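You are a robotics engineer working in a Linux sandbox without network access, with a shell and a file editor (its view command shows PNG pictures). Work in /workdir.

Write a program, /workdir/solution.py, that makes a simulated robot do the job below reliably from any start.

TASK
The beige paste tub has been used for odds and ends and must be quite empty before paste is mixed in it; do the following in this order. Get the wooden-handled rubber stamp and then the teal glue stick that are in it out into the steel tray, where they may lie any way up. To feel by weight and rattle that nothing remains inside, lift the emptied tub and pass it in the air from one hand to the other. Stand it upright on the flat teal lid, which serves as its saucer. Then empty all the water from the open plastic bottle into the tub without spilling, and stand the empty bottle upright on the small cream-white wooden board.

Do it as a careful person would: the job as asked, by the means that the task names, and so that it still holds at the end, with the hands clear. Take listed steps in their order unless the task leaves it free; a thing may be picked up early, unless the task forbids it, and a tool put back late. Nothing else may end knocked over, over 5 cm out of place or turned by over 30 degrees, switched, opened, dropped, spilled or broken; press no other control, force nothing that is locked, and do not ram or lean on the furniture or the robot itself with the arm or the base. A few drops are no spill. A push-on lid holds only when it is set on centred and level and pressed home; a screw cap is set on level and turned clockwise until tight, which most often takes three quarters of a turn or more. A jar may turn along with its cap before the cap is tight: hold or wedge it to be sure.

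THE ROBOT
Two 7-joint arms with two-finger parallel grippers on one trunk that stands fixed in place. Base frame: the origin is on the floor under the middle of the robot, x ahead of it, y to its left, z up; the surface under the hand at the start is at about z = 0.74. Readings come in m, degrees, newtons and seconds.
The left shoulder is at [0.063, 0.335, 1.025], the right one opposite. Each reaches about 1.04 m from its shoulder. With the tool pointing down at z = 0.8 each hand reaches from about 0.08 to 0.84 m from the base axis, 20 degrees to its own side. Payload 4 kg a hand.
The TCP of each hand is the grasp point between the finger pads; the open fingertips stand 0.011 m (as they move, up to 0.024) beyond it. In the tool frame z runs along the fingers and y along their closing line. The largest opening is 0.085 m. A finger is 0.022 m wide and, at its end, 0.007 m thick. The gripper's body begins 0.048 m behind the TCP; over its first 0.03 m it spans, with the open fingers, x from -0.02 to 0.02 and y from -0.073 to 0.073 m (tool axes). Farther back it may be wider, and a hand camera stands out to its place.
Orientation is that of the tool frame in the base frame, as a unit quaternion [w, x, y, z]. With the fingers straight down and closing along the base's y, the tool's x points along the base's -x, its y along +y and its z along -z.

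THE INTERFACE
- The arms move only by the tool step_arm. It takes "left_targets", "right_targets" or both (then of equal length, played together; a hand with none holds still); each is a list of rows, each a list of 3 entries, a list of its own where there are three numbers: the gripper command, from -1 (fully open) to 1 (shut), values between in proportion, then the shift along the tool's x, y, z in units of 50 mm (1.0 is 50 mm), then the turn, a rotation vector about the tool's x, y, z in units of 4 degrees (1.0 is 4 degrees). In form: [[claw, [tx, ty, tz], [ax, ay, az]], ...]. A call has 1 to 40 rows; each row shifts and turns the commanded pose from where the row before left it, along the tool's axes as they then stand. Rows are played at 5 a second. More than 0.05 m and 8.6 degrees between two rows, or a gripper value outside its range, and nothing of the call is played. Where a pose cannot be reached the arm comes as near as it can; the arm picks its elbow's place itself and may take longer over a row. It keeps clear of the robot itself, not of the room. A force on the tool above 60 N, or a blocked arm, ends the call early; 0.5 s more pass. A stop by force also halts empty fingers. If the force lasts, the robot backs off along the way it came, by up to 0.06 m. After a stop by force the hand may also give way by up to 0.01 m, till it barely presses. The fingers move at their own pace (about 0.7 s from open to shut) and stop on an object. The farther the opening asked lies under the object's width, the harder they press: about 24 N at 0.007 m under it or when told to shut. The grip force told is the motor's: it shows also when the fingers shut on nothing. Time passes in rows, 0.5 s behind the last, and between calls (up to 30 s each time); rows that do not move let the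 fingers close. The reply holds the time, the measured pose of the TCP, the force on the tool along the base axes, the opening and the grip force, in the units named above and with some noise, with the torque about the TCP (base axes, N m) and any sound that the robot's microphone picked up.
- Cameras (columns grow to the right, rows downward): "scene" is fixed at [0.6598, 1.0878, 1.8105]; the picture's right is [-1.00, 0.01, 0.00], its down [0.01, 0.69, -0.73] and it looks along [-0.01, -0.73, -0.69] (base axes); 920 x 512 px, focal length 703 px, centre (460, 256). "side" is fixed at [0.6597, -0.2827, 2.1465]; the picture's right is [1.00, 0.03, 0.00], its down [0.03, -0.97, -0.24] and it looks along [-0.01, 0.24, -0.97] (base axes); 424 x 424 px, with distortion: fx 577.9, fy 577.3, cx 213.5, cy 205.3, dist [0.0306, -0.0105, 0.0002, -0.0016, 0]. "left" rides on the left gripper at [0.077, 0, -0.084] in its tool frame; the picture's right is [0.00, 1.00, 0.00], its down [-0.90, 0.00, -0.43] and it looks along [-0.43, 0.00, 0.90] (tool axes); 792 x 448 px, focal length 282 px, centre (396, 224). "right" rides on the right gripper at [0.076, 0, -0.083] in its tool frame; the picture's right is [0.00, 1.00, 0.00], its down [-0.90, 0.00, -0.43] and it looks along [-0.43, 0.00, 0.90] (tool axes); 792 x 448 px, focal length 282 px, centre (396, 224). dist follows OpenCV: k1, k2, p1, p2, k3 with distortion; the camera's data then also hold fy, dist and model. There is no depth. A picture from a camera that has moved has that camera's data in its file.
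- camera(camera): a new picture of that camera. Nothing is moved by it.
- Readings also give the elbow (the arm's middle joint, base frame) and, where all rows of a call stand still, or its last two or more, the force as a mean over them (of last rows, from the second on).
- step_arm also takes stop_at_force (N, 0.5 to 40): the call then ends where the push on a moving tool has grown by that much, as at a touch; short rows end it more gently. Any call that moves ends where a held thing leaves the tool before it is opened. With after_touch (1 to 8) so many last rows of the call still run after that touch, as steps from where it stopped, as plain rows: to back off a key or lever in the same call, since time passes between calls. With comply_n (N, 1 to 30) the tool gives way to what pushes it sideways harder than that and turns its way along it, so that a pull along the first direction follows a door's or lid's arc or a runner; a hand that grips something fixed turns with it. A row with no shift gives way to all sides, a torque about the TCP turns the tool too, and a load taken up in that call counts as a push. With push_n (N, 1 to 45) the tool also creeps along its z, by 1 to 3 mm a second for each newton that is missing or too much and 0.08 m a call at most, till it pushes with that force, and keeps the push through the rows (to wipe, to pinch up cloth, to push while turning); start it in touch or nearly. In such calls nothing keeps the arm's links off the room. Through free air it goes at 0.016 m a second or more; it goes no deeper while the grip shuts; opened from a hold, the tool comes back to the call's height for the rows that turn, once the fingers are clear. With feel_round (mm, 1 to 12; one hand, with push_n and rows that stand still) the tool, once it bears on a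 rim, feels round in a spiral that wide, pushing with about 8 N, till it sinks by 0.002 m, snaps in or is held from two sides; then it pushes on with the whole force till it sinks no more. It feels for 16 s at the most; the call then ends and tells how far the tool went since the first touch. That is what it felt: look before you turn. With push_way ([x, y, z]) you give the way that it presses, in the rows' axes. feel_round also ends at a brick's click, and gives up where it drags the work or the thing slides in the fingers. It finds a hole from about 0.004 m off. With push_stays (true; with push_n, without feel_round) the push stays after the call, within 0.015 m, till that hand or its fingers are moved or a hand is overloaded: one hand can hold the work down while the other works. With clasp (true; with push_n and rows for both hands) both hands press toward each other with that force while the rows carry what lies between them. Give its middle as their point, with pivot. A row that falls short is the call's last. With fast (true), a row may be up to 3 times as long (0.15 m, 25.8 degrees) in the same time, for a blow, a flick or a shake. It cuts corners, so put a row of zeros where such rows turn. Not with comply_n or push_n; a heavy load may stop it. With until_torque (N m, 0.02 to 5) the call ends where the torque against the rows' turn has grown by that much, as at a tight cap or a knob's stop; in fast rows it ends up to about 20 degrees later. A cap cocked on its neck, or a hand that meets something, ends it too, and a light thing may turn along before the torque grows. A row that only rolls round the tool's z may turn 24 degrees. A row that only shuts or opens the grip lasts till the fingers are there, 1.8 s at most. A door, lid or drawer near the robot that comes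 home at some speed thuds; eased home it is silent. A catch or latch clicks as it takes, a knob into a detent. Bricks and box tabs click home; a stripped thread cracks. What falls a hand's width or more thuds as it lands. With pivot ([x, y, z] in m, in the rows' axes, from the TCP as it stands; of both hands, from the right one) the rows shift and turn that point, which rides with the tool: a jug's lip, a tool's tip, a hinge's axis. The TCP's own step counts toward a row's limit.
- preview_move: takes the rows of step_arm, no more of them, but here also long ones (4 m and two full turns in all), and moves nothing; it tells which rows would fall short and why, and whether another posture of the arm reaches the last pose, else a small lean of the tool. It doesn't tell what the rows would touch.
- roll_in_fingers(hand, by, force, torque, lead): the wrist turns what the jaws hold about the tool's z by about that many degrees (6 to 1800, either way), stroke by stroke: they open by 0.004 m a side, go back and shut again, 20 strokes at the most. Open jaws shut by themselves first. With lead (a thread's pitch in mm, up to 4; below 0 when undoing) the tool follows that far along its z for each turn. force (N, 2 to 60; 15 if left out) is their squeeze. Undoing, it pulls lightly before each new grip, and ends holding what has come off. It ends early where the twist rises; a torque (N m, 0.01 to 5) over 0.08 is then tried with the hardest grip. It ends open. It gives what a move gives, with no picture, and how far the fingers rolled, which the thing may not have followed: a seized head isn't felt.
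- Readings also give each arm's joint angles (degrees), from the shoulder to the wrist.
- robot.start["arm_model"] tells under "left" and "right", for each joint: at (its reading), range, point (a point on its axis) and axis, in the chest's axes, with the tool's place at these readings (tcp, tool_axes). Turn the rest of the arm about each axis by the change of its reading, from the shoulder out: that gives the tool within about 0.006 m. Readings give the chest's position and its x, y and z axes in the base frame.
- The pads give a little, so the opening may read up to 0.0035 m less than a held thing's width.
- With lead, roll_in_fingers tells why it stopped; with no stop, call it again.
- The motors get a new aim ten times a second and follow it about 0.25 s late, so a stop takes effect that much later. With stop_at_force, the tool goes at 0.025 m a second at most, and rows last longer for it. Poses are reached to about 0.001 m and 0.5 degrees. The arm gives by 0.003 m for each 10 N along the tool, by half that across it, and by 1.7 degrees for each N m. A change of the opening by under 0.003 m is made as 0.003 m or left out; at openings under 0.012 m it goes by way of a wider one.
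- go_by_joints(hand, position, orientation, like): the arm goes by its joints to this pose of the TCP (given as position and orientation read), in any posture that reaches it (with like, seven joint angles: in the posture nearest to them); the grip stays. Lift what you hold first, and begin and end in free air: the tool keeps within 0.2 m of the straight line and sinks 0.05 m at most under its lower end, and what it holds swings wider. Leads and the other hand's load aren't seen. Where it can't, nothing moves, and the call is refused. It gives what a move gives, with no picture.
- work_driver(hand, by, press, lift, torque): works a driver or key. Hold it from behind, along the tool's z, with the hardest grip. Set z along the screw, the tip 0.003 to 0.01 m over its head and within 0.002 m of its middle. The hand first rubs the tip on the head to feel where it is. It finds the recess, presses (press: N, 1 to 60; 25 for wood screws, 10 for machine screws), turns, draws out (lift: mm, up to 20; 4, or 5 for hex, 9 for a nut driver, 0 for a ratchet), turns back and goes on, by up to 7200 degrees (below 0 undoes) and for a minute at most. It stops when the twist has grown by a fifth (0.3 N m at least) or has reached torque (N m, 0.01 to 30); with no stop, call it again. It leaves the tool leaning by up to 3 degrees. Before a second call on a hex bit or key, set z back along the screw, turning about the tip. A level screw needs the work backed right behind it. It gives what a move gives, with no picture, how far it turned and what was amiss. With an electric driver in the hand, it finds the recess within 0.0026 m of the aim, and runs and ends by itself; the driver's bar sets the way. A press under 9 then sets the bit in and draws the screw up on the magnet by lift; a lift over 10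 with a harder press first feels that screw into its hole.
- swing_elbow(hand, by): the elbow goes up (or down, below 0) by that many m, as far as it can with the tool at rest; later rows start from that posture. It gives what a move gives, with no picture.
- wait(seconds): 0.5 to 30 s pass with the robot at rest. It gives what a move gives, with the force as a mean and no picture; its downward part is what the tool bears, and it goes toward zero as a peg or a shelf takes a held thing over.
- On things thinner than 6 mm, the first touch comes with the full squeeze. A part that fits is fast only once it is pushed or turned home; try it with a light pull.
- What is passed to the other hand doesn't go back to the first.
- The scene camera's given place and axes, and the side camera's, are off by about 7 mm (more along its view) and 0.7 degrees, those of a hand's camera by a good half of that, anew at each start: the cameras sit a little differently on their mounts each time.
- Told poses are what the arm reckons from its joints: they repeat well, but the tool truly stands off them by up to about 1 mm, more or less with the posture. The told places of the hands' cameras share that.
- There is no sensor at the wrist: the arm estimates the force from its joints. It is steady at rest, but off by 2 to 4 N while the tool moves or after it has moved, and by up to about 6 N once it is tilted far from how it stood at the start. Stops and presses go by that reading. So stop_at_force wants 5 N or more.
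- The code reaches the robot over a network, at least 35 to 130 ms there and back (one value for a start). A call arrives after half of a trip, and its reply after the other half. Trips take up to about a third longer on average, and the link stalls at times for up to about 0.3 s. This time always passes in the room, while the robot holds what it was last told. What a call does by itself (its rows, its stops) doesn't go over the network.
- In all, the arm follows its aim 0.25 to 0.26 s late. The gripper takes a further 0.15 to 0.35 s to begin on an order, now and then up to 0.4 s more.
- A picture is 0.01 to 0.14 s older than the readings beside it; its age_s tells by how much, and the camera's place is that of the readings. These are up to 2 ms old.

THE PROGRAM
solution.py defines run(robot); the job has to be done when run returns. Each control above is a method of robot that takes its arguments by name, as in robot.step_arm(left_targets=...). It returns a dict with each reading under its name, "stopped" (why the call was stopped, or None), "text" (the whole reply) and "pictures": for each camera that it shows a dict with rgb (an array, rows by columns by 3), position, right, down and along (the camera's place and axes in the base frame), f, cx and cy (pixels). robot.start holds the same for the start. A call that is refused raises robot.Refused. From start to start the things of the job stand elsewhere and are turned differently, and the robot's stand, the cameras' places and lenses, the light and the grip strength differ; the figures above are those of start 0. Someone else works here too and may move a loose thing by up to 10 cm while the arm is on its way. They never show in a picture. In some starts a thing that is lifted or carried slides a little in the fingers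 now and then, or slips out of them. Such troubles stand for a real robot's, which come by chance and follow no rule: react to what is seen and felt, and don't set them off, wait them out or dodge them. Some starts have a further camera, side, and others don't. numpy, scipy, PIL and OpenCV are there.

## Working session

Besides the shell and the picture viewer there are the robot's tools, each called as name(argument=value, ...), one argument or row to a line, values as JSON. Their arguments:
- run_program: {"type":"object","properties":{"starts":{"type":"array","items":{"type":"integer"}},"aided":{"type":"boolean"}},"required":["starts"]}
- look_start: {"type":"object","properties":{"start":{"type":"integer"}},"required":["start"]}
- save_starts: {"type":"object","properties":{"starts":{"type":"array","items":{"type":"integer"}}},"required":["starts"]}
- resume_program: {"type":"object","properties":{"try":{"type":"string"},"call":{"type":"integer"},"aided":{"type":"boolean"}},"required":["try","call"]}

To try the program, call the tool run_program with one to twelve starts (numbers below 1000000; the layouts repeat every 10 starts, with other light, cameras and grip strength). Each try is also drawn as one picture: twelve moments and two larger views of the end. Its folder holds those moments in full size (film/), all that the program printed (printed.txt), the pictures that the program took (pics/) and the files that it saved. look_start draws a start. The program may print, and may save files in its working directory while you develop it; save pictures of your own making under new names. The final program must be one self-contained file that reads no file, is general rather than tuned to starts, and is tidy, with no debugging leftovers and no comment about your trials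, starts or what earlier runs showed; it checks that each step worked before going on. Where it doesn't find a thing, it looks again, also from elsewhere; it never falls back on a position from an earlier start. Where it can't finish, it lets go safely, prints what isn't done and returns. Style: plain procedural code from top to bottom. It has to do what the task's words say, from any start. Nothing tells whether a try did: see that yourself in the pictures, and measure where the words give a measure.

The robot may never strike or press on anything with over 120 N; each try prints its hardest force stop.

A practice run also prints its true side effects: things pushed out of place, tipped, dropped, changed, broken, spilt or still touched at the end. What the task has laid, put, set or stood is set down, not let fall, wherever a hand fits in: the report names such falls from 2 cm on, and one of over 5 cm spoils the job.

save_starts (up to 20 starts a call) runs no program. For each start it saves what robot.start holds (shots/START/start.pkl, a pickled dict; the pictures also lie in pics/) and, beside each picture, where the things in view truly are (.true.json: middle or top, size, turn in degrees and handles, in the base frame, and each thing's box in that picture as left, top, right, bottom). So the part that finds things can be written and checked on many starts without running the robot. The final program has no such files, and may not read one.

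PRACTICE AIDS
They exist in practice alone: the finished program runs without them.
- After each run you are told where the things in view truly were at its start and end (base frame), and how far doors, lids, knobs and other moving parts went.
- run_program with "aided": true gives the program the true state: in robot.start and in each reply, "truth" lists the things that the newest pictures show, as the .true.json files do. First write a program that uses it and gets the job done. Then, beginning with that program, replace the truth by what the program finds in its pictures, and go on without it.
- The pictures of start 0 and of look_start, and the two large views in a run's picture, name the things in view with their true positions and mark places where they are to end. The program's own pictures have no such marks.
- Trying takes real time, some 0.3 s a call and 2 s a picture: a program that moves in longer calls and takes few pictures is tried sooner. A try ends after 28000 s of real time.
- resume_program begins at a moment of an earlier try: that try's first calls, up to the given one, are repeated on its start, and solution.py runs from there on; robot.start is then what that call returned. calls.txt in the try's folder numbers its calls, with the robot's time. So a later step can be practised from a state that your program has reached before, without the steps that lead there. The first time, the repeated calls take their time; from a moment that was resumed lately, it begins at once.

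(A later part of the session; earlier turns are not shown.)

```bash
cd /workdir && cat src/e_fit.py src/f_find.py
```

```text
# ---------------------------------------------------------------- fitting outlines to pictures

# Each colour as ranges of log(red / green), log(blue / green) and log(green), less the table's.
COLOURS = {"teal": ((-2.0, -0.62), (0.2, 0.72), (-1.5, 3)),
           "beige": ((-0.47, -0.17), (0.1, 0.41), (-1.5, 0.9)),
           "steel": ((-0.42, -0.14), (0.13, 0.45), (-1.2, 0.45)),
           "cream": ((-0.48, -0.24), (0.22, 0.43), (0.3, 3)),
           "wood": ((-0.19, 0.14), (-0.25, 0.17), (-1.3, 3)),
           "lit wood": ((-0.2, -0.04), (-0.1, 0.17), (-0.1, 3)),
           "yellow": ((-0.4, -0.05), (-3.0, -0.06), (-0.3, 3)),
           "label": ((-1.0, -0.22), (0.22, 2.0), (-1.0, 3))}

# Wood stands out from the table only where it is lit.
SHADES = {"wood": ("wood", "lit wood")}


def solid(colour, rings, closed=True):
    """A convex body, or just its wall, given by rings of points from the foot up: its colour and its edges.

    Each edge is its middle, its direction, the normals of the faces on its two sides and the way out."""
    ahead = np.roll(rings, -1, 1)
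    middles, sides = (rings + ahead) / 2, ahead - rings
    walls = unit(np.cross(sides[:-1] + sides[1:], np.diff(middles, axis=0)))
    top = np.broadcast_to(UP, walls[:1].shape)
    faces = np.concatenate([-top * closed, walls, top * closed])
    out = faces[:-1] + faces[1:]
    if not closed:
        out[0], out[-1] = -UP, UP
    before = np.roll(walls, 1, 1)
    level = np.stack([middles, sides, faces[:-1], faces[1:], out], -2)
    upright = np.stack([(rings[1:] + rings[:-1]) / 2, np.diff(rings, axis=0), before, walls, before + walls], -2)
    edges = np.concatenate([level.reshape(-1, 5, 3), upright.reshape(-1, 5, 3)])
    return colour, edges[angle_between(edges[:, 2], edges[:, 3]) > 0.5]


def lathed(colour, radii, heights, facets, closed=True):
    radii, heights = np.broadcast_arrays(radii, heights)
    circle = heading(np.arange(facets) * 360 / facets)
    return solid(colour, radii[:, None, None] * circle + heights[:, None, None] * UP, closed)


def slab(colour, size, heights):
    corners = np.array([[1, 1, 0], [-1, 1, 0], [-1, -1, 0], [1, -1, 0]]) * [size[0] / 2, size[1] / 2, 0]
    ring = np.vstack([np.linspace(corners[k - 1], corners[k], 14 if k % 2 else 8, endpoint=False) for k in range(4)])
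    return solid(colour, ring + np.array(heights)[:, None, None] * UP)


def ball(colour, radius, height):
    arc = np.radians(np.linspace(-80, 80, 9))
    return lathed(colour, radius * np.cos(arc), height + radius * np.sin(arc), 16)


OUTLINES = {
    "tub": [lathed("beige", np.linspace(TUB_FOOT, TUB_RIM, 5), np.linspace(0, TUB_HEIGHT, 5), 48)],
    "lid": [lathed("teal", LID_RADIUS, [0, 0.01], 40)],
    "board": [slab("cream", BOARD_SIZE, [0.8 * BOARD_HEIGHT, BOARD_HEIGHT])],
    "tray": [slab("steel", TRAY_SIZE, [0, TRAY_HEIGHT])],
    "bottle": [lathed("label", BOTTLE_RADIUS, np.linspace(0.062, 0.1105, 4), 24, False),
               lathed("yellow", 0.0157, [0.197, 0.2017], 24, False)],
    "stamp": [lathed("wood", [0.0075, 0.0107, 0.0137, 0.0155, KNOB_RADIUS, 0.0145, 0.0105, 0.003],
                     [0.036, 0.044, 0.052, 0.058, 0.063, 0.069, 0.074, 0.078], 16),
              slab("wood", STAMP_SIZE, [0.004, 0.018])],
    "glue": [lathed("teal", [GLUE_RADIUS] * 5 + [0.009], [*np.linspace(0.0595, 0.094, 5), GLUE_LENGTH], 18),
             lathed("label", GLUE_RADIUS, np.linspace(0.002, 0.0595, 6), 18, False)],
    "stamp head": [ball("wood", KNOB_RADIUS, 0)],
    "glue head": [ball("teal", 0.015, 0)]}

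OBLONG = ("board", "tray")

# For the small things: how high on its axis the head is, and the colour that gives it away.
HEADS = {"stamp": (KNOB_HEIGHT, "lit wood"), "glue": (0.079, "teal")}

# For the tub and the bottle on their sides: the axis's tilt, and the radius at and the height of the coloured part.
LYING = {"tub": (84.3, 0.0495, 0.0375), "bottle": (90, BOTTLE_RADIUS, 0.086)}


def note_table_colour(view):
    spots = pixels(view, grid((0.65, 0), (0.25, 0.35), 0.01, TABLE))
    colours = sample(view["rgb"], spots)[sample(view["free"], spots) > 0.99].astype(float)
    brown = (colours[:, 0] > 1.2 * colours[:, 1]) & (colours[:, 1] > 1.15 * colours[:, 2])
    state["table colour"][view["camera"]] = np.log(np.median(colours[brown], 0) + 3).astype(np.float32)


def tones(view):
    """The picture in logarithms, less the table's colour."""
    if "tones" not in view:
        smooth = cv2.GaussianBlur(view["rgb"].astype(np.float32), (0, 0), 0.6)
        view["tones"] = np.log(smooth + 3) - state["table colour"][view["camera"]]
    return view["tones"]


def coloured(view, colour):
    """How well each pixel fits a colour, from 0 to 1."""
    if colour not in view:
        red, green, blue = np.moveaxis(tones(view), -1, 0)
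        ranges = zip((red - green, blue - green, green), COLOURS[colour], (0.08, 0.08, 0.2))
        view[colour] = np.prod([np.clip(0.5 + np.minimum(value - low, high - value) / soft, 0, 1)
                                for value, (low, high), soft in ranges], 0)
    return view[colour]


def layers(view, name):
    """The tones, and as a fourth layer how far each pixel sees before something other than this thing."""
    if view.get("layers for") != name:
        clear = np.minimum(view["robot"], depth_of(view, thing_balls([name]) * [1, 1, 1, 0.85]) + 0.01)
        clear[[0, -1]] = clear[:, [0, -1]] = 0
        view["layers for"], view["layers"] = name, np.dstack([tones(view), cv2.erode(clear, np.ones((3, 3)))])
    return view["layers"]


def share_of(views, colour, points):
    """How much of this colour the views show at these points; the last but one index is pooled."""
    shown, seen = 0, 0.5
    for view in views:
        both = sample(np.dstack([coloured(view, colour) * view["free"], view["free"]]), pixels(view, points))
        shown, seen = shown + both[..., 0].sum(-1), seen + both[..., 1].sum(-1)
    return shown / seen


def agreement(view, name, poses, reach):
    """For each pose: the shares of a thing's outline that a view bears out, and that it shows at all."""
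    to_camera = np.linalg.inv(view["pose"]) @ poses
    eyes = -np.einsum("bji,bj->bi", to_camera[:, :3, :3], to_camera[:, :3, 3])
    projection = (view["lens"] @ to_camera[:, :3]).astype(np.float32)
    shares = np.zeros((2, len(poses)))
    for colour, edges in OUTLINES[name]:
        middle, along, one, two, outward = np.moveaxis(edges, 1, 0)
        front, back = (eyes @ normal.T > (middle * normal).sum(1) for normal in (one, two))
        pose, edge = np.nonzero((front != back) | (front & ((one * two).sum(1) < 0.6)))
        ray = middle[edge] - eyes[pose]
        distance = np.linalg.norm(ray, axis=1)
        across = np.cross(along[edge], ray)
        length = np.linalg.norm(across, axis=1) + 1e-12
        out = np.maximum(reach, 1.3 * distance / view["lens"][0, 0])[:, None]
        across *= (np.sign((across * outward[edge]).sum(1)) / length)[:, None]
        centre = np.einsum("nij,nj->ni", projection[pose, :, :3], middle[edge]) + projection[pose, :, 3]
        aside = np.einsum("nij,nj->ni", projection[pose, :, :3], across)
        probes = np.stack([centre - aside * np.minimum(out, 0.002 if colour == "yellow" else 1), centre + aside * out])
        spots = np.where(probes[..., 2:] > 0.01, probes[..., :2] / np.maximum(probes[..., 2:], 0.01), -9)
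        values = sample(layers(view, name.split()[0]), spots)
        contrast = np.tanh(np.linalg.norm(values[0, :, :3] - values[1, :, :3], axis=1) / 0.5)
        crease = front[pose, edge] & back[pose, edge]
        shades = [sample(coloured(view, shade), spots) for shade in SHADES.get(colour, [colour])]
        fit = np.max([np.where(crease, np.maximum(inner, outer) * contrast, inner * (1 - outer + contrast) / 2)
                      for inner, outer in shades], 0)
        weight = np.where(crease, 0.5, 1) * length / distance
        seen = weight * (values[:, :, 3].min(0) > distance)
        whole = np.bincount(pose, weight, len(poses)) + 1e-9
        shares += [np.bincount(pose, value, len(poses)) / whole for value in (seen * fit, seen)]
    return shares / len(OUTLINES[name])


def weighed(views, name, poses, reach):
    """The agreement of several views, each counting by how finely it shows the thing."""
    grains = [np.linalg.norm(poses[0, :3, 3] + 0.05 * UP - view["pose"][:3, 3]) / view["lens"][0, 0] for view in views]
    return np.array([agreement(view, name, poses, reach) * min(1, max(reach, 0.001) / grain) ** 2
                     for view, grain in zip(views, grains)])


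def support(views, name, poses, reach=0.0015):
    """How strongly the views speak for each pose; what is hidden speaks neither for nor against."""
    parts = np.array_split(np.asarray(poses), len(poses) // 1000 + 1)
    return np.concatenate([[1, -0.3] @ weighed(views, name, part, reach).sum(0) for part in parts])


def match(views, name, pose):
    """How well the views bear out a pose, from 0 to 1."""
    fit, seen = weighed(views, name, pose[None], 0.0015).sum(0)[:, 0]
    return fit / (seen + 0.06)


def fit_pose(views, name, pose, spread, pivot=None, tries=2):
    """The pose near this one that the views bear out best.

    The spread is how far to search, in m and degrees along and about the pivot's axes."""
    pivot = frame(np.eye(3), middle_of(name, pose)) if pivot is None else pivot
    spread = np.array(spread, float)
    random = np.random.default_rng(0)
    results = []
    for wide in np.linspace(1, 0.5, tries):
        mean, cover = np.zeros(6), wide ** 2 * np.eye(6)
        for reach in np.geomspace(np.clip(wide * spread[:3].max() / 2, 0.002, 0.008), 0.0006, 9):
            values = random.multivariate_normal(mean, cover, 35 * np.count_nonzero(spread) + 30) * (spread > 0)
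            changes = np.tile(np.eye(4), (len(values), 1, 1))
            changes[:, :3, 3] = values[:, :3] * spread[:3]
            changes[:, :3, :3] = Rotation.from_rotvec(values[:, 3:] * spread[3:], degrees=True).as_matrix()
            poses = pivot @ changes @ np.linalg.inv(pivot) @ pose
            scores = support(views, name, poses, reach) - 0.003 * (values ** 2).sum(1)
            best = np.argsort(-scores)[:len(values) // 8]
            mean, cover = values[best].mean(0), 0.2 * cover + 0.8 * np.cov(values[best].T)
        results.append((scores[best[0]], poses[best[0]]))
    return max(results, key=lambda result: result[0])[1]


def middle_of(name, pose):
    """The head of a small thing, the middle of the foot of any other."""
    return place(pose, UP * HEADS.get(name, [0])[0])


def peaks(poses, scores, distance):
    """The three best poses that lie some way apart."""
    for _ in range(3):
        best = poses[np.argmax(scores)]
        scores = np.where(apart(poses, best) < distance, -9, scores)
        yield best


def level_at(points):
    """The height of what a thing would stand on at these places."""
    level = np.full(np.shape(points)[:-1], TABLE)
    for name, size, height in (("lid", (0.09, 0.09), LID_HEIGHT), ("board", BOARD_SIZE, BOARD_HEIGHT),
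                               ("tray", TRAY_SIZE, TRAY_FLOOR)):
        if name in state["things"]:
            on = (2 * np.abs(local(state["things"][name], points)[..., :2]) < size).all(-1)
            level = np.where(on, TABLE + height, level)
    return level


def search_standing(views, name, middle, half):
    """Likely poses of a thing that stands upright somewhere in a patch."""
    oblong = name in OBLONG
    step = 0.014 if oblong else 0.006 if name == "bottle" else 0.008
    feet = grid(middle, half, step, TABLE).reshape(-1, 3)
    if name in SHAPES:
        feet[:, 2] = level_at(feet)
    colour, edges = OUTLINES[name][0]
    share = share_of(views, colour, feet[:, None] + edges[::len(edges) // 12, 0] * [0.6, 0.6, 1])
    feet = feet[share >= min(0.35, 0.6 * share.max())]
    poses = np.concatenate([shifted(np.tile(frame(turn(UP, yaw), 0), (len(feet), 1, 1)), feet)
                            for yaw in range(0, 180, 6 if oblong else 180)])
    return [fit_pose(views, name, pose, [step, step, 0, 0, 0, 4 * oblong], tries=1)
            for pose in peaks(poses, support(views, name, poses, 0.6 * step), 3 * step)]


def search_leaning(views, name, middle, half):
    """Likely poses of a thing that stands askew, as on the edge of something flat."""
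    return [fit_pose(views, name, pose, [0.008, 0.008, 0.006, 10, 10, 0], shifted(pose, 0.04 * UP))
            for pose in search_standing(views, name, middle, half)]


def search_lying(views, name, middle, half):
    """Likely poses of the tub or the bottle, were it to lie on its side somewhere in a patch."""
    slope, radius, along = LYING[name]
    centres = grid(middle, half, 0.01, TABLE + radius).reshape(-1, 3)
    centres = centres[share_of(views, OUTLINES[name][0][0], centres[:, None] + 0.015 * SPHERE) > 0.25]
    turns = np.array([frame(turn(UP, yaw) @ turn([0, 1, 0], slope), 0) for yaw in range(0, 360, 10)])
    poses = np.concatenate([shifted(backed(turns, along), centre) for centre in [*centres, [*middle, TABLE + radius]]])
    return [fit_pose(views, name, pose, [0.008, 0.008, 0.004, 0, 0, 6], frame(np.eye(3), place(pose, along * UP)))
            for pose in peaks(poses, support(views, name, poses, 0.006), 0.03)]


def search_loose(views, name, middle, half):
    """Likely poses of a small thing that may lie any way up: first its head is sought, then its turn."""
    height, colour = HEADS[name]
    levels = [grid(middle, half, 0.004, z).reshape(-1, 3) for z in TABLE + np.arange(0.012, 0.115, 0.005)]
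    share = np.concatenate([share_of(views, colour, level[:, None]) for level in levels])
    heads = np.concatenate(levels)[np.argsort(-share)[:6000]]
    heads = shifted(np.tile(np.eye(4), (len(heads), 1, 1)), heads)
    turns = np.tile(np.eye(4), (4000, 1, 1))
    turns[:, :3, :3] = Rotation.random(len(turns), 0).as_matrix()
    found = []
    for head in peaks(heads, support(views, name + " head", heads, 0.004), 0.02):
        poses = backed(head @ turns, height)
        balls = placed_balls(poses, SHAPES[name])
        lowest = (balls[..., 2] - 0.7 * balls[..., 3]).min(1)
        poses = poses[np.argsort(np.abs(lowest - TABLE - 0.012))[:1200]]
        pose = poses[np.argmax(support(views, name, poses, 0.004) + 0.05 * poses[:, 2, 2])]
        found.append(fit_pose(views, name, pose, [0.003, 0.003, 0.004, 8, 8, 8]))
    return found


def stood_up(views, name, pose, wedged):
    """The best upright pose of a small thing near this one, on the floor under it unless it may be wedged."""
    height, head = HEADS[name][0], middle_of(name, pose)
    if not wedged:
        eye = min((view["pose"][:3, 3] for view in views), key=lambda eye: np.linalg.norm(eye - head))
        head = eye + (head - eye) * (max(level_at(head), TABLE + 0.003) + height - eye[2]) / (head[2] - eye[2])
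    poses = np.array([backed(frame(turn(UP, yaw), head), height) for yaw in range(0, 180, 10)])
    pose = poses[np.argmax(support(views, name, poses, 0.003))]
    return fit_pose(views, name, pose, [0.003, 0.003, 0.004 * wedged, 0, 0, 6])


# ---------------------------------------------------------------- keeping track of the things

THINGS = ("lid", "tray", "board", "tub", "bottle", "glue", "stamp")
AREA = (0.65, 0), (0.45, 0.6)
EYE = np.array([0.077, 0, -0.084])
GAZE = unit([-0.225, 0, 0.974])

# For the tub and the bottle: the play in the fingers, in m and degrees along and about the tool's axes.
SLIDES = {"tub": np.array([0.0025, 0.001, 0.0025, 2, 4, 2]), "bottle": np.array([0.002, 0.0015, 0.002, 1, 2, 1])}

# The bottle's poses in the tool frame, were it to slide or to swing far between the pads, or be caught by the neck.
BODY_GRIPS = np.linalg.inv([tool(height * UP, 0, pitch) for height in np.arange(0.08, 0.165, 0.0015)
                            for pitch in np.arange(-25, 60, 1.5)])
NECK_GRIPS = np.linalg.inv([backed(tool(height * UP, 0, pitch, roll), back) for height in np.arange(0.16, 0.212, 0.005)
                            for pitch in range(-25, 70, 3) for roll in range(-16, 17, 4)
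                            for back in np.arange(-0.035, 0.02, 0.007)])


def where(name):
    if name in state["lost"]:
        raise Trouble(f"the {name} is not to be seen")
    return state["things"][name]


def stands(name):
    return not holder_of(name) and tilt_of(where(name)) < 5


def lies_in(name, vessel):
    """Whether a small thing is in the tub or in the tray."""
    if holder_of(name) or name not in state["things"]:
        return False
    points = local(state["things"][vessel], place(state["things"][name], np.outer([0.04, 0, HEADS[name][0]], UP)))
    if vessel == "tub":
        return np.hypot(*points[0, :2]) < TUB_RIM and 0 < points[0, 2] < TUB_HEIGHT + 0.02
    return (2 * np.abs(points[:, :2]) < TRAY_SIZE).all() and points[0, 2] < 0.06


def best_pose(views, name, poses):
    """The likeliest of some poses; a thing stands upright unless the views speak clearly against it."""
    if name in HEADS:
        wedged = not any(lies_in(small, "tray") for small in HEADS)
        poses = poses + [stood_up(views, name, pose, wedged) for pose in poses if tilt_of(pose) < 45]
    scores = support(views, name, poses) + 0.02 * (np.arange(len(poses)) == 0)
    doubt = np.array([tilt_of(pose) > 0.01 for pose in poses]) * (0.4 if name in HEADS else 0.2)
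    return poses[np.argmax(scores - doubt * np.abs(scores))]


def refit(views, name, known):
    """The best pose of a thing close to where it was last known."""
    if name in HEADS:
        return fit_pose(views, name, known, [0.003, 0.003, 0.003, 5, 5, 5])
    if name in LYING and tilt_of(known) > 45:
        middle = frame(np.eye(3), place(known, LYING[name][2] * UP))
        return fit_pose(views, name, known, [0.004, 0.004, 0.002, 0, 0, 3], middle)
    if name in LYING:
        known = frame(np.eye(3), [*known[:2, 3], level_at(known[:3, 3])])
    return fit_pose(views, name, known, [0.004, 0.004, 0, 0, 0, 2 * (name in OBLONG)])


def plausible(name, pose):
    """Whether a thing can be there: within the work area, not afloat, and not a look-alike that was always there."""
    middle = place(pose, 0.04 * UP)
    if (np.abs(middle[:2] - AREA[0]) > AREA[1]).any():
        return False
    if name in HEADS and "tub" in state["things"] and np.hypot(*local(state["things"]["tub"], middle)[:2]) > TUB_RIM:
        balls = placed_balls(pose, SHAPES[name])
        if (balls[:, 2] - balls[:, 3]).min() > level_at(middle) + 0.015:
            return False
    if name not in state["came from"] or apart(pose, state["first poses"][name]) < 0.04:
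        return True
    return match(state["first views"], name, pose) < 0.2


def find(name, views, anywhere=False):
    """Update a thing's pose from these views. Says whether they show it."""
    things = state["things"]
    known = things.get(name, things.get("tub") if name in HEADS else None)
    far = 0.2 if name in state["came from"] else 0.14
    patches = [] if known is None else [(known[:2, 3], (far, far))]
    patches += [AREA] if anywhere or known is None else []
    searches = [(search_loose if name in HEADS else search_standing, 0.6)]
    if name in LYING and name in state["came from"]:
        searches += [(search_leaning, 0.6 if name == "tub" else 0.4), (search_lying, 0.45)]
    best = [] if known is None else [best_pose(views, name, [refit(views, name, known)])]
    for patch, (search, enough) in itertools.product(patches, searches):
        if not best or match(views, name, best[0]) < enough:
            best += [pose for pose in search(views, name, *patch) if plausible(name, pose)]
            best = best and [best_pose(views, name, best)]
    if not best:
        return False
    pose = best[0]
    unmoved = known is not None and apart(pose, known) < 0.015
    if match(views, name, pose) < (0.3 if unmoved or name == "bottle" else 0.38):
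        return False
    if name in OBLONG and known is not None and pose[:3, 0] @ known[:3, 0] < 0:
        pose = pose @ frame(turn(UP, 180), 0)
    if name in ("tub", "tray") and known is not None:
        for inside in [small for small in HEADS if lies_in(small, name)]:
            things[inside] = pose @ np.linalg.inv(known) @ things[inside]
    things[name] = pose
    state["lost"].discard(name)
    return True


def spot(*names):
    """Find things afresh from where the hands are."""
    views = look_all()
    for name in names:
        if not find(name, views):
            raise Trouble(f"the {name} is not to be seen where it was")
    return views


def check_hold(hand, views):
    """See how the tub or the bottle sits in the fingers, and believe a clearly better fit. Says whether it shows."""
    name, pivot = load_of(hand), pose_of(hand)
    pose, spread = state["things"][name], SLIDES[name] * (2 if by_the_neck(hand) else 1)
    if name == "bottle":
        turned_over = frame(turn(UP, 180 * (pivot[:3, 0] @ pose[:3, 2] < 0)), 0)
        poses = pivot @ turned_over @ (NECK_GRIPS if by_the_neck(hand) else BODY_GRIPS)
        far = fit_pose(views, name, poses[np.argmax(support(views, name, poses, spread[0]))], spread, pivot)
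    else:
        far = fit_pose(views, name, pose, 3.5 * spread, pivot)
    poses = [pose, fit_pose(views, name, pose, spread, pivot), far]
    scores = support(views, name, poses)
    pose = poses[np.argmax(scores + np.abs(scores) * [0.25, 0.15, 0])]
    if match(views, name, pose) < 0.25:
        return False
    state["held"][hand] = name, np.linalg.inv(pivot) @ pose
    state["things"][name] = pose
    return True


def confirm_hold(hand, views):
    if not check_hold(hand, views):
        raise Trouble(f"the {load_of(hand)} is not to be seen in the {hand} hand")


def in_sight(eyes, points, balls):
    """For each eye, the share of the points that none of the balls hides."""
    ray, to = points - eyes[:, None], balls[:, :3] - eyes[:, None]
    along = np.clip(ray @ np.swapaxes(to, 1, 2) / (ray ** 2).sum(-1, keepdims=True), 0, 1)
    off = np.linalg.norm(to[:, None] - along[..., None] * ray[:, :, None], axis=-1)
    return (off > balls[:, 3]).all(-1).mean(-1)


def swept(hand, route):
    """An arm and its load, as balls, all along a route."""
    around, joints, balls = surroundings(hand), joints_of(hand)[None], [arm_balls(hand)]
    for pose in through(pose_of(hand), route, 0.04, 20):
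        joints = inverse(hand, pose[None], joints, 10)[0]
        balls += [placed_balls(pose, np.vstack([around["hand"][FINGER_BALLS:], around["load"]])),
                  link_balls(forward(hand, joints)[1])[0]]
    return np.vstack(balls)


def watch(hand, points, side, skip, route=None):
    """Give an empty hand's camera a clear view of these points, best along the line given as side.

    It keeps off the route that the other hand is going to take. Says whether it found such a place."""
    poses = np.array([tool(0, yaw, pitch) for yaw in range(-180, 180, 15) for pitch in (10, 25, 45, 65)])
    poses = np.concatenate([shifted(poses, points.mean(0) - place(poses, EYE + GAZE * far)) for far in (0.32, 0.4)])
    eyes = place(poses, EYE)
    liking = 1.5 * in_sight(eyes, points, np.vstack([arm_balls(OTHER[hand]), thing_balls(skip)]))
    liking += 0.6 * np.abs(unit(eyes - points.mean(0)) @ side) - 2 * np.linalg.norm(eyes - points.mean(0), axis=1)
    around = surroundings(hand, other=None if route is None else swept(OTHER[hand], route))
    try:
        approach(hand, poses[:, None], liking, around, "a view")
    except NoWay:
        return False
    return True


def look_for(names, views):
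    """Find these things, and look from other places for those that do not show."""
    missing = [name for name in names if not find(name, views)]
    free = [hand for hand in HANDS if not load_of(hand)]
    places = [state["things"][name][:3, 3] for name in missing if name in state["things"]]
    for k, middle in enumerate(places + [[x, y, TABLE] for x in (0.75, 0.45) for y in (-0.25, 0.2)]):
        if not missing:
            break
        hand = free[0 if middle[1] > 0 else -1]
        if watch(hand, middle + 0.03 * UP + 0.03 * SPHERE, UP, missing):
            views = views + [look(hand)]
            park(hand)
            missing = [name for name in missing if not find(name, views, anywhere=k >= len(places) - 1)]
    state["lost"].update(missing)


def bareness(views, points):
    """How little there is to see on a level surface at these points, as minus the contrast."""
    cross = np.array([[1, 0, 0], [-1, 0, 0], [0, 1, 0], [0, -1, 0]]) * 0.002
    contrast, seen = 0, 0.01
    for view in views:
        spots = pixels(view, points[..., None, :] + cross)
        free = sample(view["free"], spots).min(-1)
        contrast, seen = contrast + free * np.ptp(sample(tones(view), spots)[..., 1], axis=-1), seen + free
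    return -contrast / seen


def survey():
    """Look the table over, true up the cameras, find the things and note the tray's bare spots."""
    views = [view_of(camera, state["now"]["pictures"][camera]) for camera in CAMERAS]
    for view in views:
        note_table_colour(view)
    state["asked"] = {hand: 0.0 for hand in HANDS}
    for x, z, yaw, pitch in ((0.42, 1.1, 90, 90), (0.51, 1.09, 10, 50)):
        for hand, side in zip(HANDS, (1, -1)):
            go(hand, tool([x, 0.21 * side, z], -yaw * side, pitch), 0.04, 8)
        views += [look(hand) for hand in HANDS]
    calibrate(views)
    look_for(THINGS, views)
    state["first views"], state["first poses"] = views, {name: where(name) for name in THINGS}
    spots = grid((0, 0), (0.09, 0.02), 0.01, TRAY_FLOOR).reshape(-1, 3)
    patch = np.concatenate([radius * heading(np.arange(0, 360, 10)) for radius in np.arange(0, 0.037, 0.004)])
    bare = bareness(views, place(where("tray"), spots)[:, None] + patch)
    state["tray spots"] = spots, 6 * bare.mean(1) + np.percentile(bare, 3, axis=1) - 3 * np.abs(spots[:, 1])
```

```bash
cd /workdir && cat src/g_job.py
```

```text
# ---------------------------------------------------------------- taking and setting down

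def close_in(names, routes_to, arrive):
    """Arrive near the last of these things and look again, anew if it has been moved. Returns the route's index."""
    for _ in range(4):
        before = middle_of(names[-1], where(names[-1]))
        index = arrive(routes_to())
        spot(*names)
        if np.linalg.norm(middle_of(names[-1], where(names[-1])) - before) < 0.015:
            return index
    raise Trouble(f"the {names[-1]} does not stay where it is seen")


def take(hand, name, route):
    """Follow a route to a thing, shut the fingers on it and check what they feel."""
    opening = state["asked"][hand]
    go(hand, route, 0.012, stop_at_force=15)
    set_opening(hand, 0)
    if not WIDTHS[name][0] < opening_of(hand) < WIDTHS[name][1]:
        set_opening(hand, opening)
        raise Trouble(f"the {hand} hand has missed the {name}")
    if not holder_of(name):
        state["came from"][name] = where(name)[:3, 3]
    state["held"][hand] = name, np.linalg.inv(route[-1]) @ where(name)


def lift(hand, height):
    start = pose_of(hand)
    go(hand, shifted(start, 0.01 * UP), 0.003)
    go(hand, shifted(start, height * UP), 0.012)


def release(hand):
    del state["held"][hand]
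    set_opening(hand, min(FULL_OPENING, opening_of(hand) + 0.025))


def resting(hand, foot, spin=0):
    """The tool pose at which a hand's load rests on this spot: upright, unless it is small and lies."""
    name, grip = state["held"][hand]
    thing = state["things"][name]
    lying = name in HEADS and tilt_of(thing) > 45
    rotation = turn(UP, spin) @ swing(thing[:3, 2], thing[:3, 2] * [1, 1, 0] if lying else UP) @ thing[:3, :3]
    return frame(rotation, foot + lying * (0.015 * UP - 0.04 * rotation[:, 2])) @ np.linalg.inv(grip)


def routes_down(hand, feet):
    """Routes that end with the load just over one of these spots, turned this way and that."""
    goals = np.array([resting(hand, foot, spin) for foot in feet for spin in SPINS])
    return np.stack([shifted(goals, 0.08 * UP), shifted(goals, 0.015 * UP)], 1)


def set_down(hand, base, spots, liking):
    """Set a hand's load on the best of some spots, given in the frame of the thing that is to bear it."""
    name, other = load_of(hand), OTHER[hand]
    for _ in range(4):
        park(other)
        feet = place(where(base), spots)
        routes = routes_down(hand, feet)
        lengthwise = np.abs((routes[:, -1] @ state["held"][hand][1])[:, :3, 2] @ where(base)[:3, 0])
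        best = approach(hand, routes, np.repeat(liking, len(SPINS)) - 3 * lengthwise,
                        surroundings(hand), f"the {base}") // len(SPINS)
        if name in SLIDES:
            points = feet[best] + SHAPES[name][:, :3] + 0.015 * UP
            watch(other, points, pose_of(hand)[:3, 1], [name], resting(hand, feet[best]))
        views = spot(base)
        foot = place(where(base), spots[best])
        if np.linalg.norm(foot - feet[best]) < 0.02:
            break
    else:
        raise Trouble(f"the {base} does not stay where it is seen")
    if name in SLIDES:
        confirm_hold(hand, views)
        go(hand, shifted(resting(hand, foot), 0.02 * UP), 0.012, 3)
        confirm_hold(hand, spot(base))
        foot = place(where(base), spots[best])
    go(hand, shifted(resting(hand, foot), (0.014 if name in SLIDES else 0.025) * UP), 0.012, 3)
    touch_down(hand, resting(hand, foot))
    if name in SLIDES:
        confirm_hold(hand, look_all())
        if tilt_of(where(name)) > 7 or np.linalg.norm(where(name)[:3, 3] - foot) > 0.012:
            lift(hand, 0.03)
            raise Trouble(f"the {name} does not stand true on the {base}")
    release(hand)
    withdraw(hand)


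def let_go(hand):
    """Set a load back where it was taken from, or else straight down."""
    foot = state["came from"][load_of(hand)]
    try:
        approach(hand, routes_down(hand, [foot]), np.zeros(len(SPINS)), surroundings(hand), "put its load back")
    except NoWay:
        foot = state["things"][load_of(hand)][:3, 3]
    foot = np.array([*foot[:2], level_at(foot)])
    go(hand, shifted(resting(hand, foot), 0.025 * UP), 0.012, 3)
    touch_down(hand, resting(hand, foot))
    release(hand)
    withdraw(hand)


# ---------------------------------------------------------------- emptying the tub

SPINS = range(-180, 180, 15)
FAVOURED = ("right", "left")

# For the small things: how far behind the head the TCP stays, and the opening to come with.
GRIPS = {"stamp": (0.006, 0.046), "glue": (0.016, 0.04)}


def steady_tub(hand):
    """Rest a hand's open fingers on the rim, at both sides, so that the tub stays down."""
    def routes_to():
        rim = place(where("tub"), TUB_HEIGHT * UP)
        forks = [shifted(backed(tool(rim, yaw, 20), 0.011), 0.0105 * UP - 0.018 * heading(yaw)) for yaw in yaws]
        return [[shifted(fork, 0.07 * UP), shifted(fork, 0.012 * UP)] for fork in forks]

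    turns = np.array([0, -10, 10, -20, 20] * 2)
    line = middle_of("stamp", where("stamp")) - middle_of("glue", where("glue"))
    yaws = bearing(line) + turns + np.repeat([90, -90], 5)
    set_opening(hand, FULL_OPENING)
    best = close_in(["tub"], routes_to, lambda routes: approach(
        hand, routes, -0.02 * np.abs(turns), surroundings(hand), "the tub's rim"))
    route = routes_to()[best]
    go(hand, route, 0.015)
    expected = shifted(route[-1], -0.012 * UP)
    touch_down(hand, expected)
    if apart(pose_of(hand), expected) > 0.008:
        raise Trouble(f"the {hand} hand has missed the tub's rim")


def pick_small(hand, name):
    """Take the stamp or the glue stick by its head, however it lies, and lift it."""
    back, opening = GRIPS[name]
    x, y, z = local(where("tub"), middle_of(name, where(name)))
    offsets = [(0, 0, 0)]
    if lies_in(name, "tub") and np.hypot(x, y) > 0.025 and z < TUB_HEIGHT:
        offsets, opening = itertools.product((0, -0.006, 0.006), [0], (0, -0.005, -0.009)), opening - 0.006
    turns = np.array([tool(0, yaw, pitch, roll) @ frame(np.eye(3), offset) for offset in offsets
                      for yaw in range(-180, 180, 10) for pitch in (90, 80, 70, 60) for roll in (0, 180)])
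    span = rod([0, -opening / 2, 0.01], [0, opening / 2, 0.01], 0.003)

    def routes_to():
        head = middle_of(name, where(name))
        grips = raised(backed(shifted(turns, head), back if tilt_of(where(name)) < 45 else 0), level_at(head) + 0.028)
        return np.stack([shifted(grips, 0.12 * UP), grips], 1)

    def arrive(routes):
        askew = np.abs(turns[:, :3, 1] @ where(name)[:3, 2])
        on_wall = tub_gaps(placed_balls(routes[:, -1], span), where("tub")).min(1) < 0
        liking = -0.3 * turns[:, 2, 2] - 3 * askew - 30 * apart(turns, np.eye(4))
        liking -= 10 * strain(hand, turns, place(where("tray"), 0.18 * UP))
        usable = np.flatnonzero(~on_wall)
        return usable[approach(hand, routes[usable], liking[usable], surroundings(hand, skip=[name]), f"the {name}")]

    set_opening(hand, opening)
    best = close_in(["tub", name] if lies_in(name, "tub") else [name], routes_to, arrive)
    take(hand, name, routes_to()[best])
    lift(hand, 0.12)


def put_in_tray(name, choice):
    hand = holder_of(name) or FAVOURED[choice]
    if not load_of(hand):
        where(name)
        if lies_in(name, "tray"):
            return
        if all(lies_in(small, "tub") for small in HEADS):
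            park(hand)
            steady_tub(OTHER[hand])
            pick_small(hand, name)
            withdraw(OTHER[hand])
        else:
            park(OTHER[hand])
            pick_small(hand, name)
    spots, liking = state["tray spots"]
    for small in HEADS:
        if lies_in(small, "tray"):
            gap = np.linalg.norm((place(where("tray"), spots) - middle_of(small, where(small)))[:, :2], axis=1)
            liking = liking - 40 * np.maximum(0.065 - gap, 0)
    best = np.argsort(-liking)[:8]
    set_down(hand, "tray", spots[best], liking[best])
    spot(name)
    if not lies_in(name, "tray"):
        raise Trouble(f"the {name} has not stayed in the tray")


# ---------------------------------------------------------------- passing the tub

# Places midway between the shoulders, as x and z, at which the tub may be offered.
PASSING = ((0.55, 0.87), (0.45, 0.87), (0.52, 0.98))


def pinches(leans):
    """Tool poses, in the tub's frame, that pinch its wall from above, leaning along the rim."""
    poses = []
    for angle, lean, side in itertools.product(SPINS, np.radians(leans), (1, -1)):
        out = heading(angle)
        wall, along = unit(out * (TUB_RIM - TUB_FOOT) + UP * TUB_HEIGHT), np.cross(UP, out)
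        y, z = side * np.cross(along, wall), -wall * np.cos(lean) - along * np.sin(lean)
        poses.append(frame(np.column_stack([np.cross(y, z), y, z]), out * TUB_RIM + UP * TUB_HEIGHT))
    return backed(np.array(poses), fingertip(0) - 0.022)


def pick_tub(hand):
    def routes_to():
        grips = where("tub") @ pinches([-30, 30])
        return np.stack([shifted(grips, 0.1 * UP), backed(grips, 0.04), grips], 1)

    park(OTHER[hand])
    set_opening(hand, 0.03)
    best = close_in(["tub"], routes_to, lambda routes: approach(
        hand, routes, np.zeros(len(routes)), surroundings(hand, pinch=True), "the tub"))
    take(hand, "tub", routes_to()[best])
    lift(hand, 0.06)


def pass_tub(choice):
    if state["taker"]:
        return
    giver = holder_of("tub") or FAVOURED[choice]
    taker = OTHER[giver]
    if not load_of(giver):
        pick_tub(giver)
    park(taker)
    offers = np.array([resting(giver, np.array([x, 0, z]), spin) for x, z in PASSING for spin in SPINS])
    liking = offers[:, 1, 2] * (1 if giver == "right" else -1) - 0.2 * np.repeat(range(len(PASSING)), len(SPINS))
    approach(giver, offers[:, None], liking, surroundings(giver), "the other hand")
    confirm_hold(giver, look_all())
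    set_opening(taker, 0.03)
    grips = pinches([-40, -30, -20, 20, 30, 40])
    routes = np.stack([backed(where("tub") @ grips, 0.08), where("tub") @ grips], 1)
    best = approach(taker, routes, np.zeros(len(routes)), surroundings(taker, pinch=True), "the tub")
    confirm_hold(giver, look_all())
    grip = where("tub") @ grips[best]
    take(taker, "tub", [backed(grip, 0.05), grip])
    release(giver)
    state["taker"] = taker
    withdraw(giver)


def stand_tub():
    if not tub_on_lid():
        if not holder_of("tub"):
            pick_tub(state["taker"])
        set_down(state["taker"], "lid", np.array([[0, 0, LID_HEIGHT]]), [0])
        spot("tub")
    if not tub_on_lid():
        raise Trouble("the tub does not stand in the middle of the lid")


def tub_on_lid():
    return stands("tub") and apart(where("tub"), shifted(where("lid"), LID_HEIGHT * UP)) < 0.011


# ---------------------------------------------------------------- pouring

BOTTLE_GRIP = 0.115
POURS = list(itertools.product(range(-180, 180, 15), (10, 20), (1, -1)))
BOARD_SPOTS = np.array([[x, 0, BOARD_HEIGHT] for x in (0, -0.03, 0.03, -0.055, 0.055, -0.08, 0.08)])
BOARD_LIKING = -150 * BOARD_SPOTS[:, 0] ** 2


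def lip_height(tilt, lead):
    """How high over the rim the bottle's lip must be for its body to clear the tub and the table."""
    sin, cos = np.sin(np.radians(tilt)), np.cos(np.radians(tilt))
    down = np.linspace(0, BOTTLE_HEIGHT, 72)
    out = np.interp(down, [0, 0.023, 0.073], [MOUTH_RADIUS, 0.017, BOTTLE_RADIUS]) - MOUTH_RADIUS
    back, drop = down * sin - out * cos + lead, down * cos + out * sin
    return max(0.016, drop[back < TUB_RIM + 0.012].max() + 0.012, drop.max() - 0.05)


def pour_route(grip, pour, tilts):
    """Tool poses that hold the bottle at these tilts, its lip low over the middle of the tub.

    A pour is the heading and the slope of the axis that the bottle rolls about, and the sense of the roll."""
    yaw, slope, sense = pour
    upright = swing(grip[:3, 2], UP)
    upright = turn(UP, yaw - bearing(upright[:, 2])) @ upright
    axis, steep = tool(0, yaw, slope)[:3, 2], np.sin(np.radians(slope)) ** 2
    poses = []
    for tilt in tilts:
        roll = np.degrees(np.arccos((np.cos(np.radians(tilt)) - steep) / (1 - steep)))
        rotation = turn(axis, sense * roll) @ upright
        along, lead = rotation @ grip[:3, 2], np.interp(tilt, [95, 125], [0.014, 0.004])
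        lip = place(where("tub"), TUB_HEIGHT * UP) - lead * unit(along * [1, 1, 0]) + lip_height(tilt, lead) * UP
        mouth = lip - MOUTH_RADIUS * unit(along * along[2] - UP)
        poses.append(frame(rotation, mouth - rotation @ place(grip, BOTTLE_HEIGHT * UP)))
    return np.array(poses)


def pour_routes(grip):
    return np.array([pour_route(grip, pour, [15, 35, 55, 70, 85, 100, 115, 135]) for pour in POURS])


def bottle_routes():
    """Routes to the bottle's body. If it lies, the tool may slope more or less, and be turned over."""
    styles = [(20, 0)] if tilt_of(where("bottle")) < 45 else list(itertools.product((10, 20, 30), (0, 180)))
    grips = np.array([tool(BOTTLE_GRIP * UP, yaw, pitch, roll) for pitch, roll in styles for yaw in SPINS])
    level = unit(grips[:, :3, 2] * [1, 1, 0])
    routes = np.stack([shifted(grips, 0.03 * UP - 0.1 * level), shifted(grips, -0.05 * level), grips], 1)
    return where("bottle") @ routes


def bottle_ways(hand, routes):
    """Ways to the bottle, scored also by how well the hand can go on to pour and to the board."""
    over_board = np.array([[frame(turn(UP, yaw), foot + height * UP) for height in (0.08, 0.015)]
                           for foot in place(where("board"), BOARD_SPOTS) for yaw in SPINS])
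    ways = []
    for score, index, lead, end in ways_to(hand, routes, surroundings(hand, FULL_OPENING, ["bottle"]))[:12]:
        grip = np.linalg.inv(routes[index, -1]) @ where("bottle")
        around = surroundings(hand, 2 * BOTTLE_RADIUS, load=("bottle", grip))
        onward = [(over_board @ np.linalg.inv(grip), np.repeat(BOARD_LIKING, len(SPINS)))]
        if not state["poured"]:
            onward.append((pour_routes(grip), np.zeros(len(POURS))))
        lifted = shifted(routes[index, -1], 0.1 * UP)
        for later, liking in onward:
            whole = np.concatenate([np.tile(lifted, (len(later), 1, 1, 1)), later], 1)
            margin = follow(hand, np.tile(end, (len(whole), 1)), whole, around)[0]
            score += np.where(margin > 0, margin + liking, -3).max()
        ways.append((score, index, lead, end))
    return sorted(ways, key=lambda way: -way[0])


def pick_bottle(choice):
    """Lift the bottle, by first choice with the hand that can best do the rest. Returns the hand."""
    park_empty_hands()
    promise = [max([-9] + [way[0] for way in bottle_ways(hand, bottle_routes())]) for hand in HANDS]
    hand = HANDS[np.argsort(promise)[1 - choice]]
    set_opening(hand, FULL_OPENING)
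    best = close_in(["bottle"], bottle_routes, lambda routes: enter(hand, bottle_ways(hand, routes), "the bottle"))
    take(hand, "bottle", bottle_routes()[best])
    lift(hand, 0.08 if tilt_of(where("bottle")) < 45 else 0.15)
    return hand


def pour_out(choice):
    def arrive(routes):
        return approach(hand, routes, np.zeros(len(routes)), surroundings(hand), "the tub")

    if state["poured"]:
        return
    hand = holder_of("bottle")
    if hand and (by_the_neck(hand) or not tub_on_lid()):
        let_go(hand)
        park(hand)
        spot("bottle")
    if not state["wet"]:
        stand_tub()
    hand = holder_of("bottle") or pick_bottle(choice)
    park(OTHER[hand])
    pour = POURS[close_in(["lid", "tub"], lambda: pour_routes(state["held"][hand][1]), arrive)]
    if not tub_on_lid():
        raise Trouble("the tub does not stand on the lid")
    confirm_hold(hand, look_all())
    state["wet"] = True
    try:
        for tilts in (range(15, 51, 5), range(50, 76), range(75, 101), range(100, 136, 2)):
            go(hand, pour_route(state["held"][hand][1], pour, tilts), 0.012, 5.5)
            check_hold(hand, look_all())
        go(hand, pour_route(state["held"][hand][1], pour, [135]), 0.012, 5.5)
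        call("wait", seconds=5)
        state["poured"] = tilt_of(where("bottle")) > 125
    finally:
        if load_of(hand):
            tilts = np.linspace(min(tilt_of(where("bottle")), 130), 15, 24)
            go(hand, pour_route(state["held"][hand][1], pour, tilts), 0.03, 6)
    if not state["poured"]:
        raise Trouble("the bottle has not been tipped far enough")


def stand_bottle(choice):
    hand = holder_of("bottle")
    if hand or not bottle_on_board():
        set_down(hand or pick_bottle(choice), "board", BOARD_SPOTS, BOARD_LIKING)
        spot("bottle")
    if not bottle_on_board():
        raise Trouble("the bottle does not stand on the board")


def bottle_on_board():
    offset = np.abs(local(where("board"), where("bottle")[:3, 3]))
    return stands("bottle") and (offset[:2] < np.array(BOARD_SIZE) / 2 - BOTTLE_RADIUS).all()


# ---------------------------------------------------------------- the job

def regroup(afresh):
    """After a mishap: clear the empty hands, see how a load sits or put it down, and find the things again."""
    for hand in HANDS:
        if not load_of(hand) and pose_of(hand)[2, 3] < SAFE_HEIGHT:
            set_opening(hand, max(state["asked"][hand], 0.025))
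            withdraw(hand)
    for hand in list(state["held"]):
        if load_of(hand) in SLIDES:
            go(hand, raised(pose_of(hand), TABLE + (0.25 if by_the_neck(hand) else 0.16)), 0.012)
            watch(OTHER[hand], pose_of(hand)[:3, 3] - 0.08 * UP + 0.04 * SPHERE, pose_of(hand)[:3, 1], [load_of(hand)])
            check_hold(hand, look_all())
    park_empty_hands()
    for hand in list(state["held"]) if afresh else []:
        let_go(hand)
        park(hand)
    look_for([name for name in THINGS if not holder_of(name)], look_all())


def insist(step):
    """Try a step till it works, with the other choice of hand where one finds no way. Says whether it did."""
    choice, stuck = 0, False
    for attempt in range(8):
        try:
            if attempt:
                regroup(stuck)
            step(choice)
            return True
        except Trouble as trouble:
            print(f"Trying again, as {trouble}.")
            stuck = isinstance(trouble, NoWay)
            choice = 1 - choice if stuck else choice
    return False


def amiss():
    """Look the finished work over, and list what no longer holds."""
    look_for(THINGS, look_all())
    ends = {"keep the stamp in the tray": lies_in("stamp", "tray"),
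            "keep the glue stick in the tray": lies_in("glue", "tray"),
            "keep the tub on its lid": tub_on_lid(),
            "keep the bottle on the board": bottle_on_board()}
    return [what for what, holds in ends.items() if not holds]


def run(robot):
    state.clear()
    state.update({"robot": robot, "now": robot.start, "things": {}, "held": {}, "lost": set(), "came from": {},
                  "taker": None, "wet": False, "poured": False,
                  "table colour": {}, "mount": {camera: np.eye(4) for camera in CAMERAS}})
    load_arm_models(robot.start)
    steps = [("find the things", lambda choice: survey()),
             ("get the stamp into the tray", lambda choice: put_in_tray("stamp", choice)),
             ("get the glue stick into the tray", lambda choice: put_in_tray("glue", choice)),
             ("pass the tub from hand to hand", pass_tub),
             ("stand the tub on its lid", lambda choice: stand_tub()),
             ("pour the water into the tub", pour_out),
             ("stand the bottle on the board", stand_bottle)]
    while steps and insist(steps[0][1]):
        print("Done:", steps.pop(0)[0])
    for hand in list(state["held"]):
        try:
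            let_go(hand)
        except Trouble as trouble:
            print(f"In putting its load down, {trouble}.")
    undone = [what for what, _ in steps]
    try:
        park_empty_hands()
        undone = undone or amiss()
    except Trouble as trouble:
        print(f"In clearing the hands and looking the work over, {trouble}.")
    if undone:
        print("Not done:", "; ".join(undone))
```

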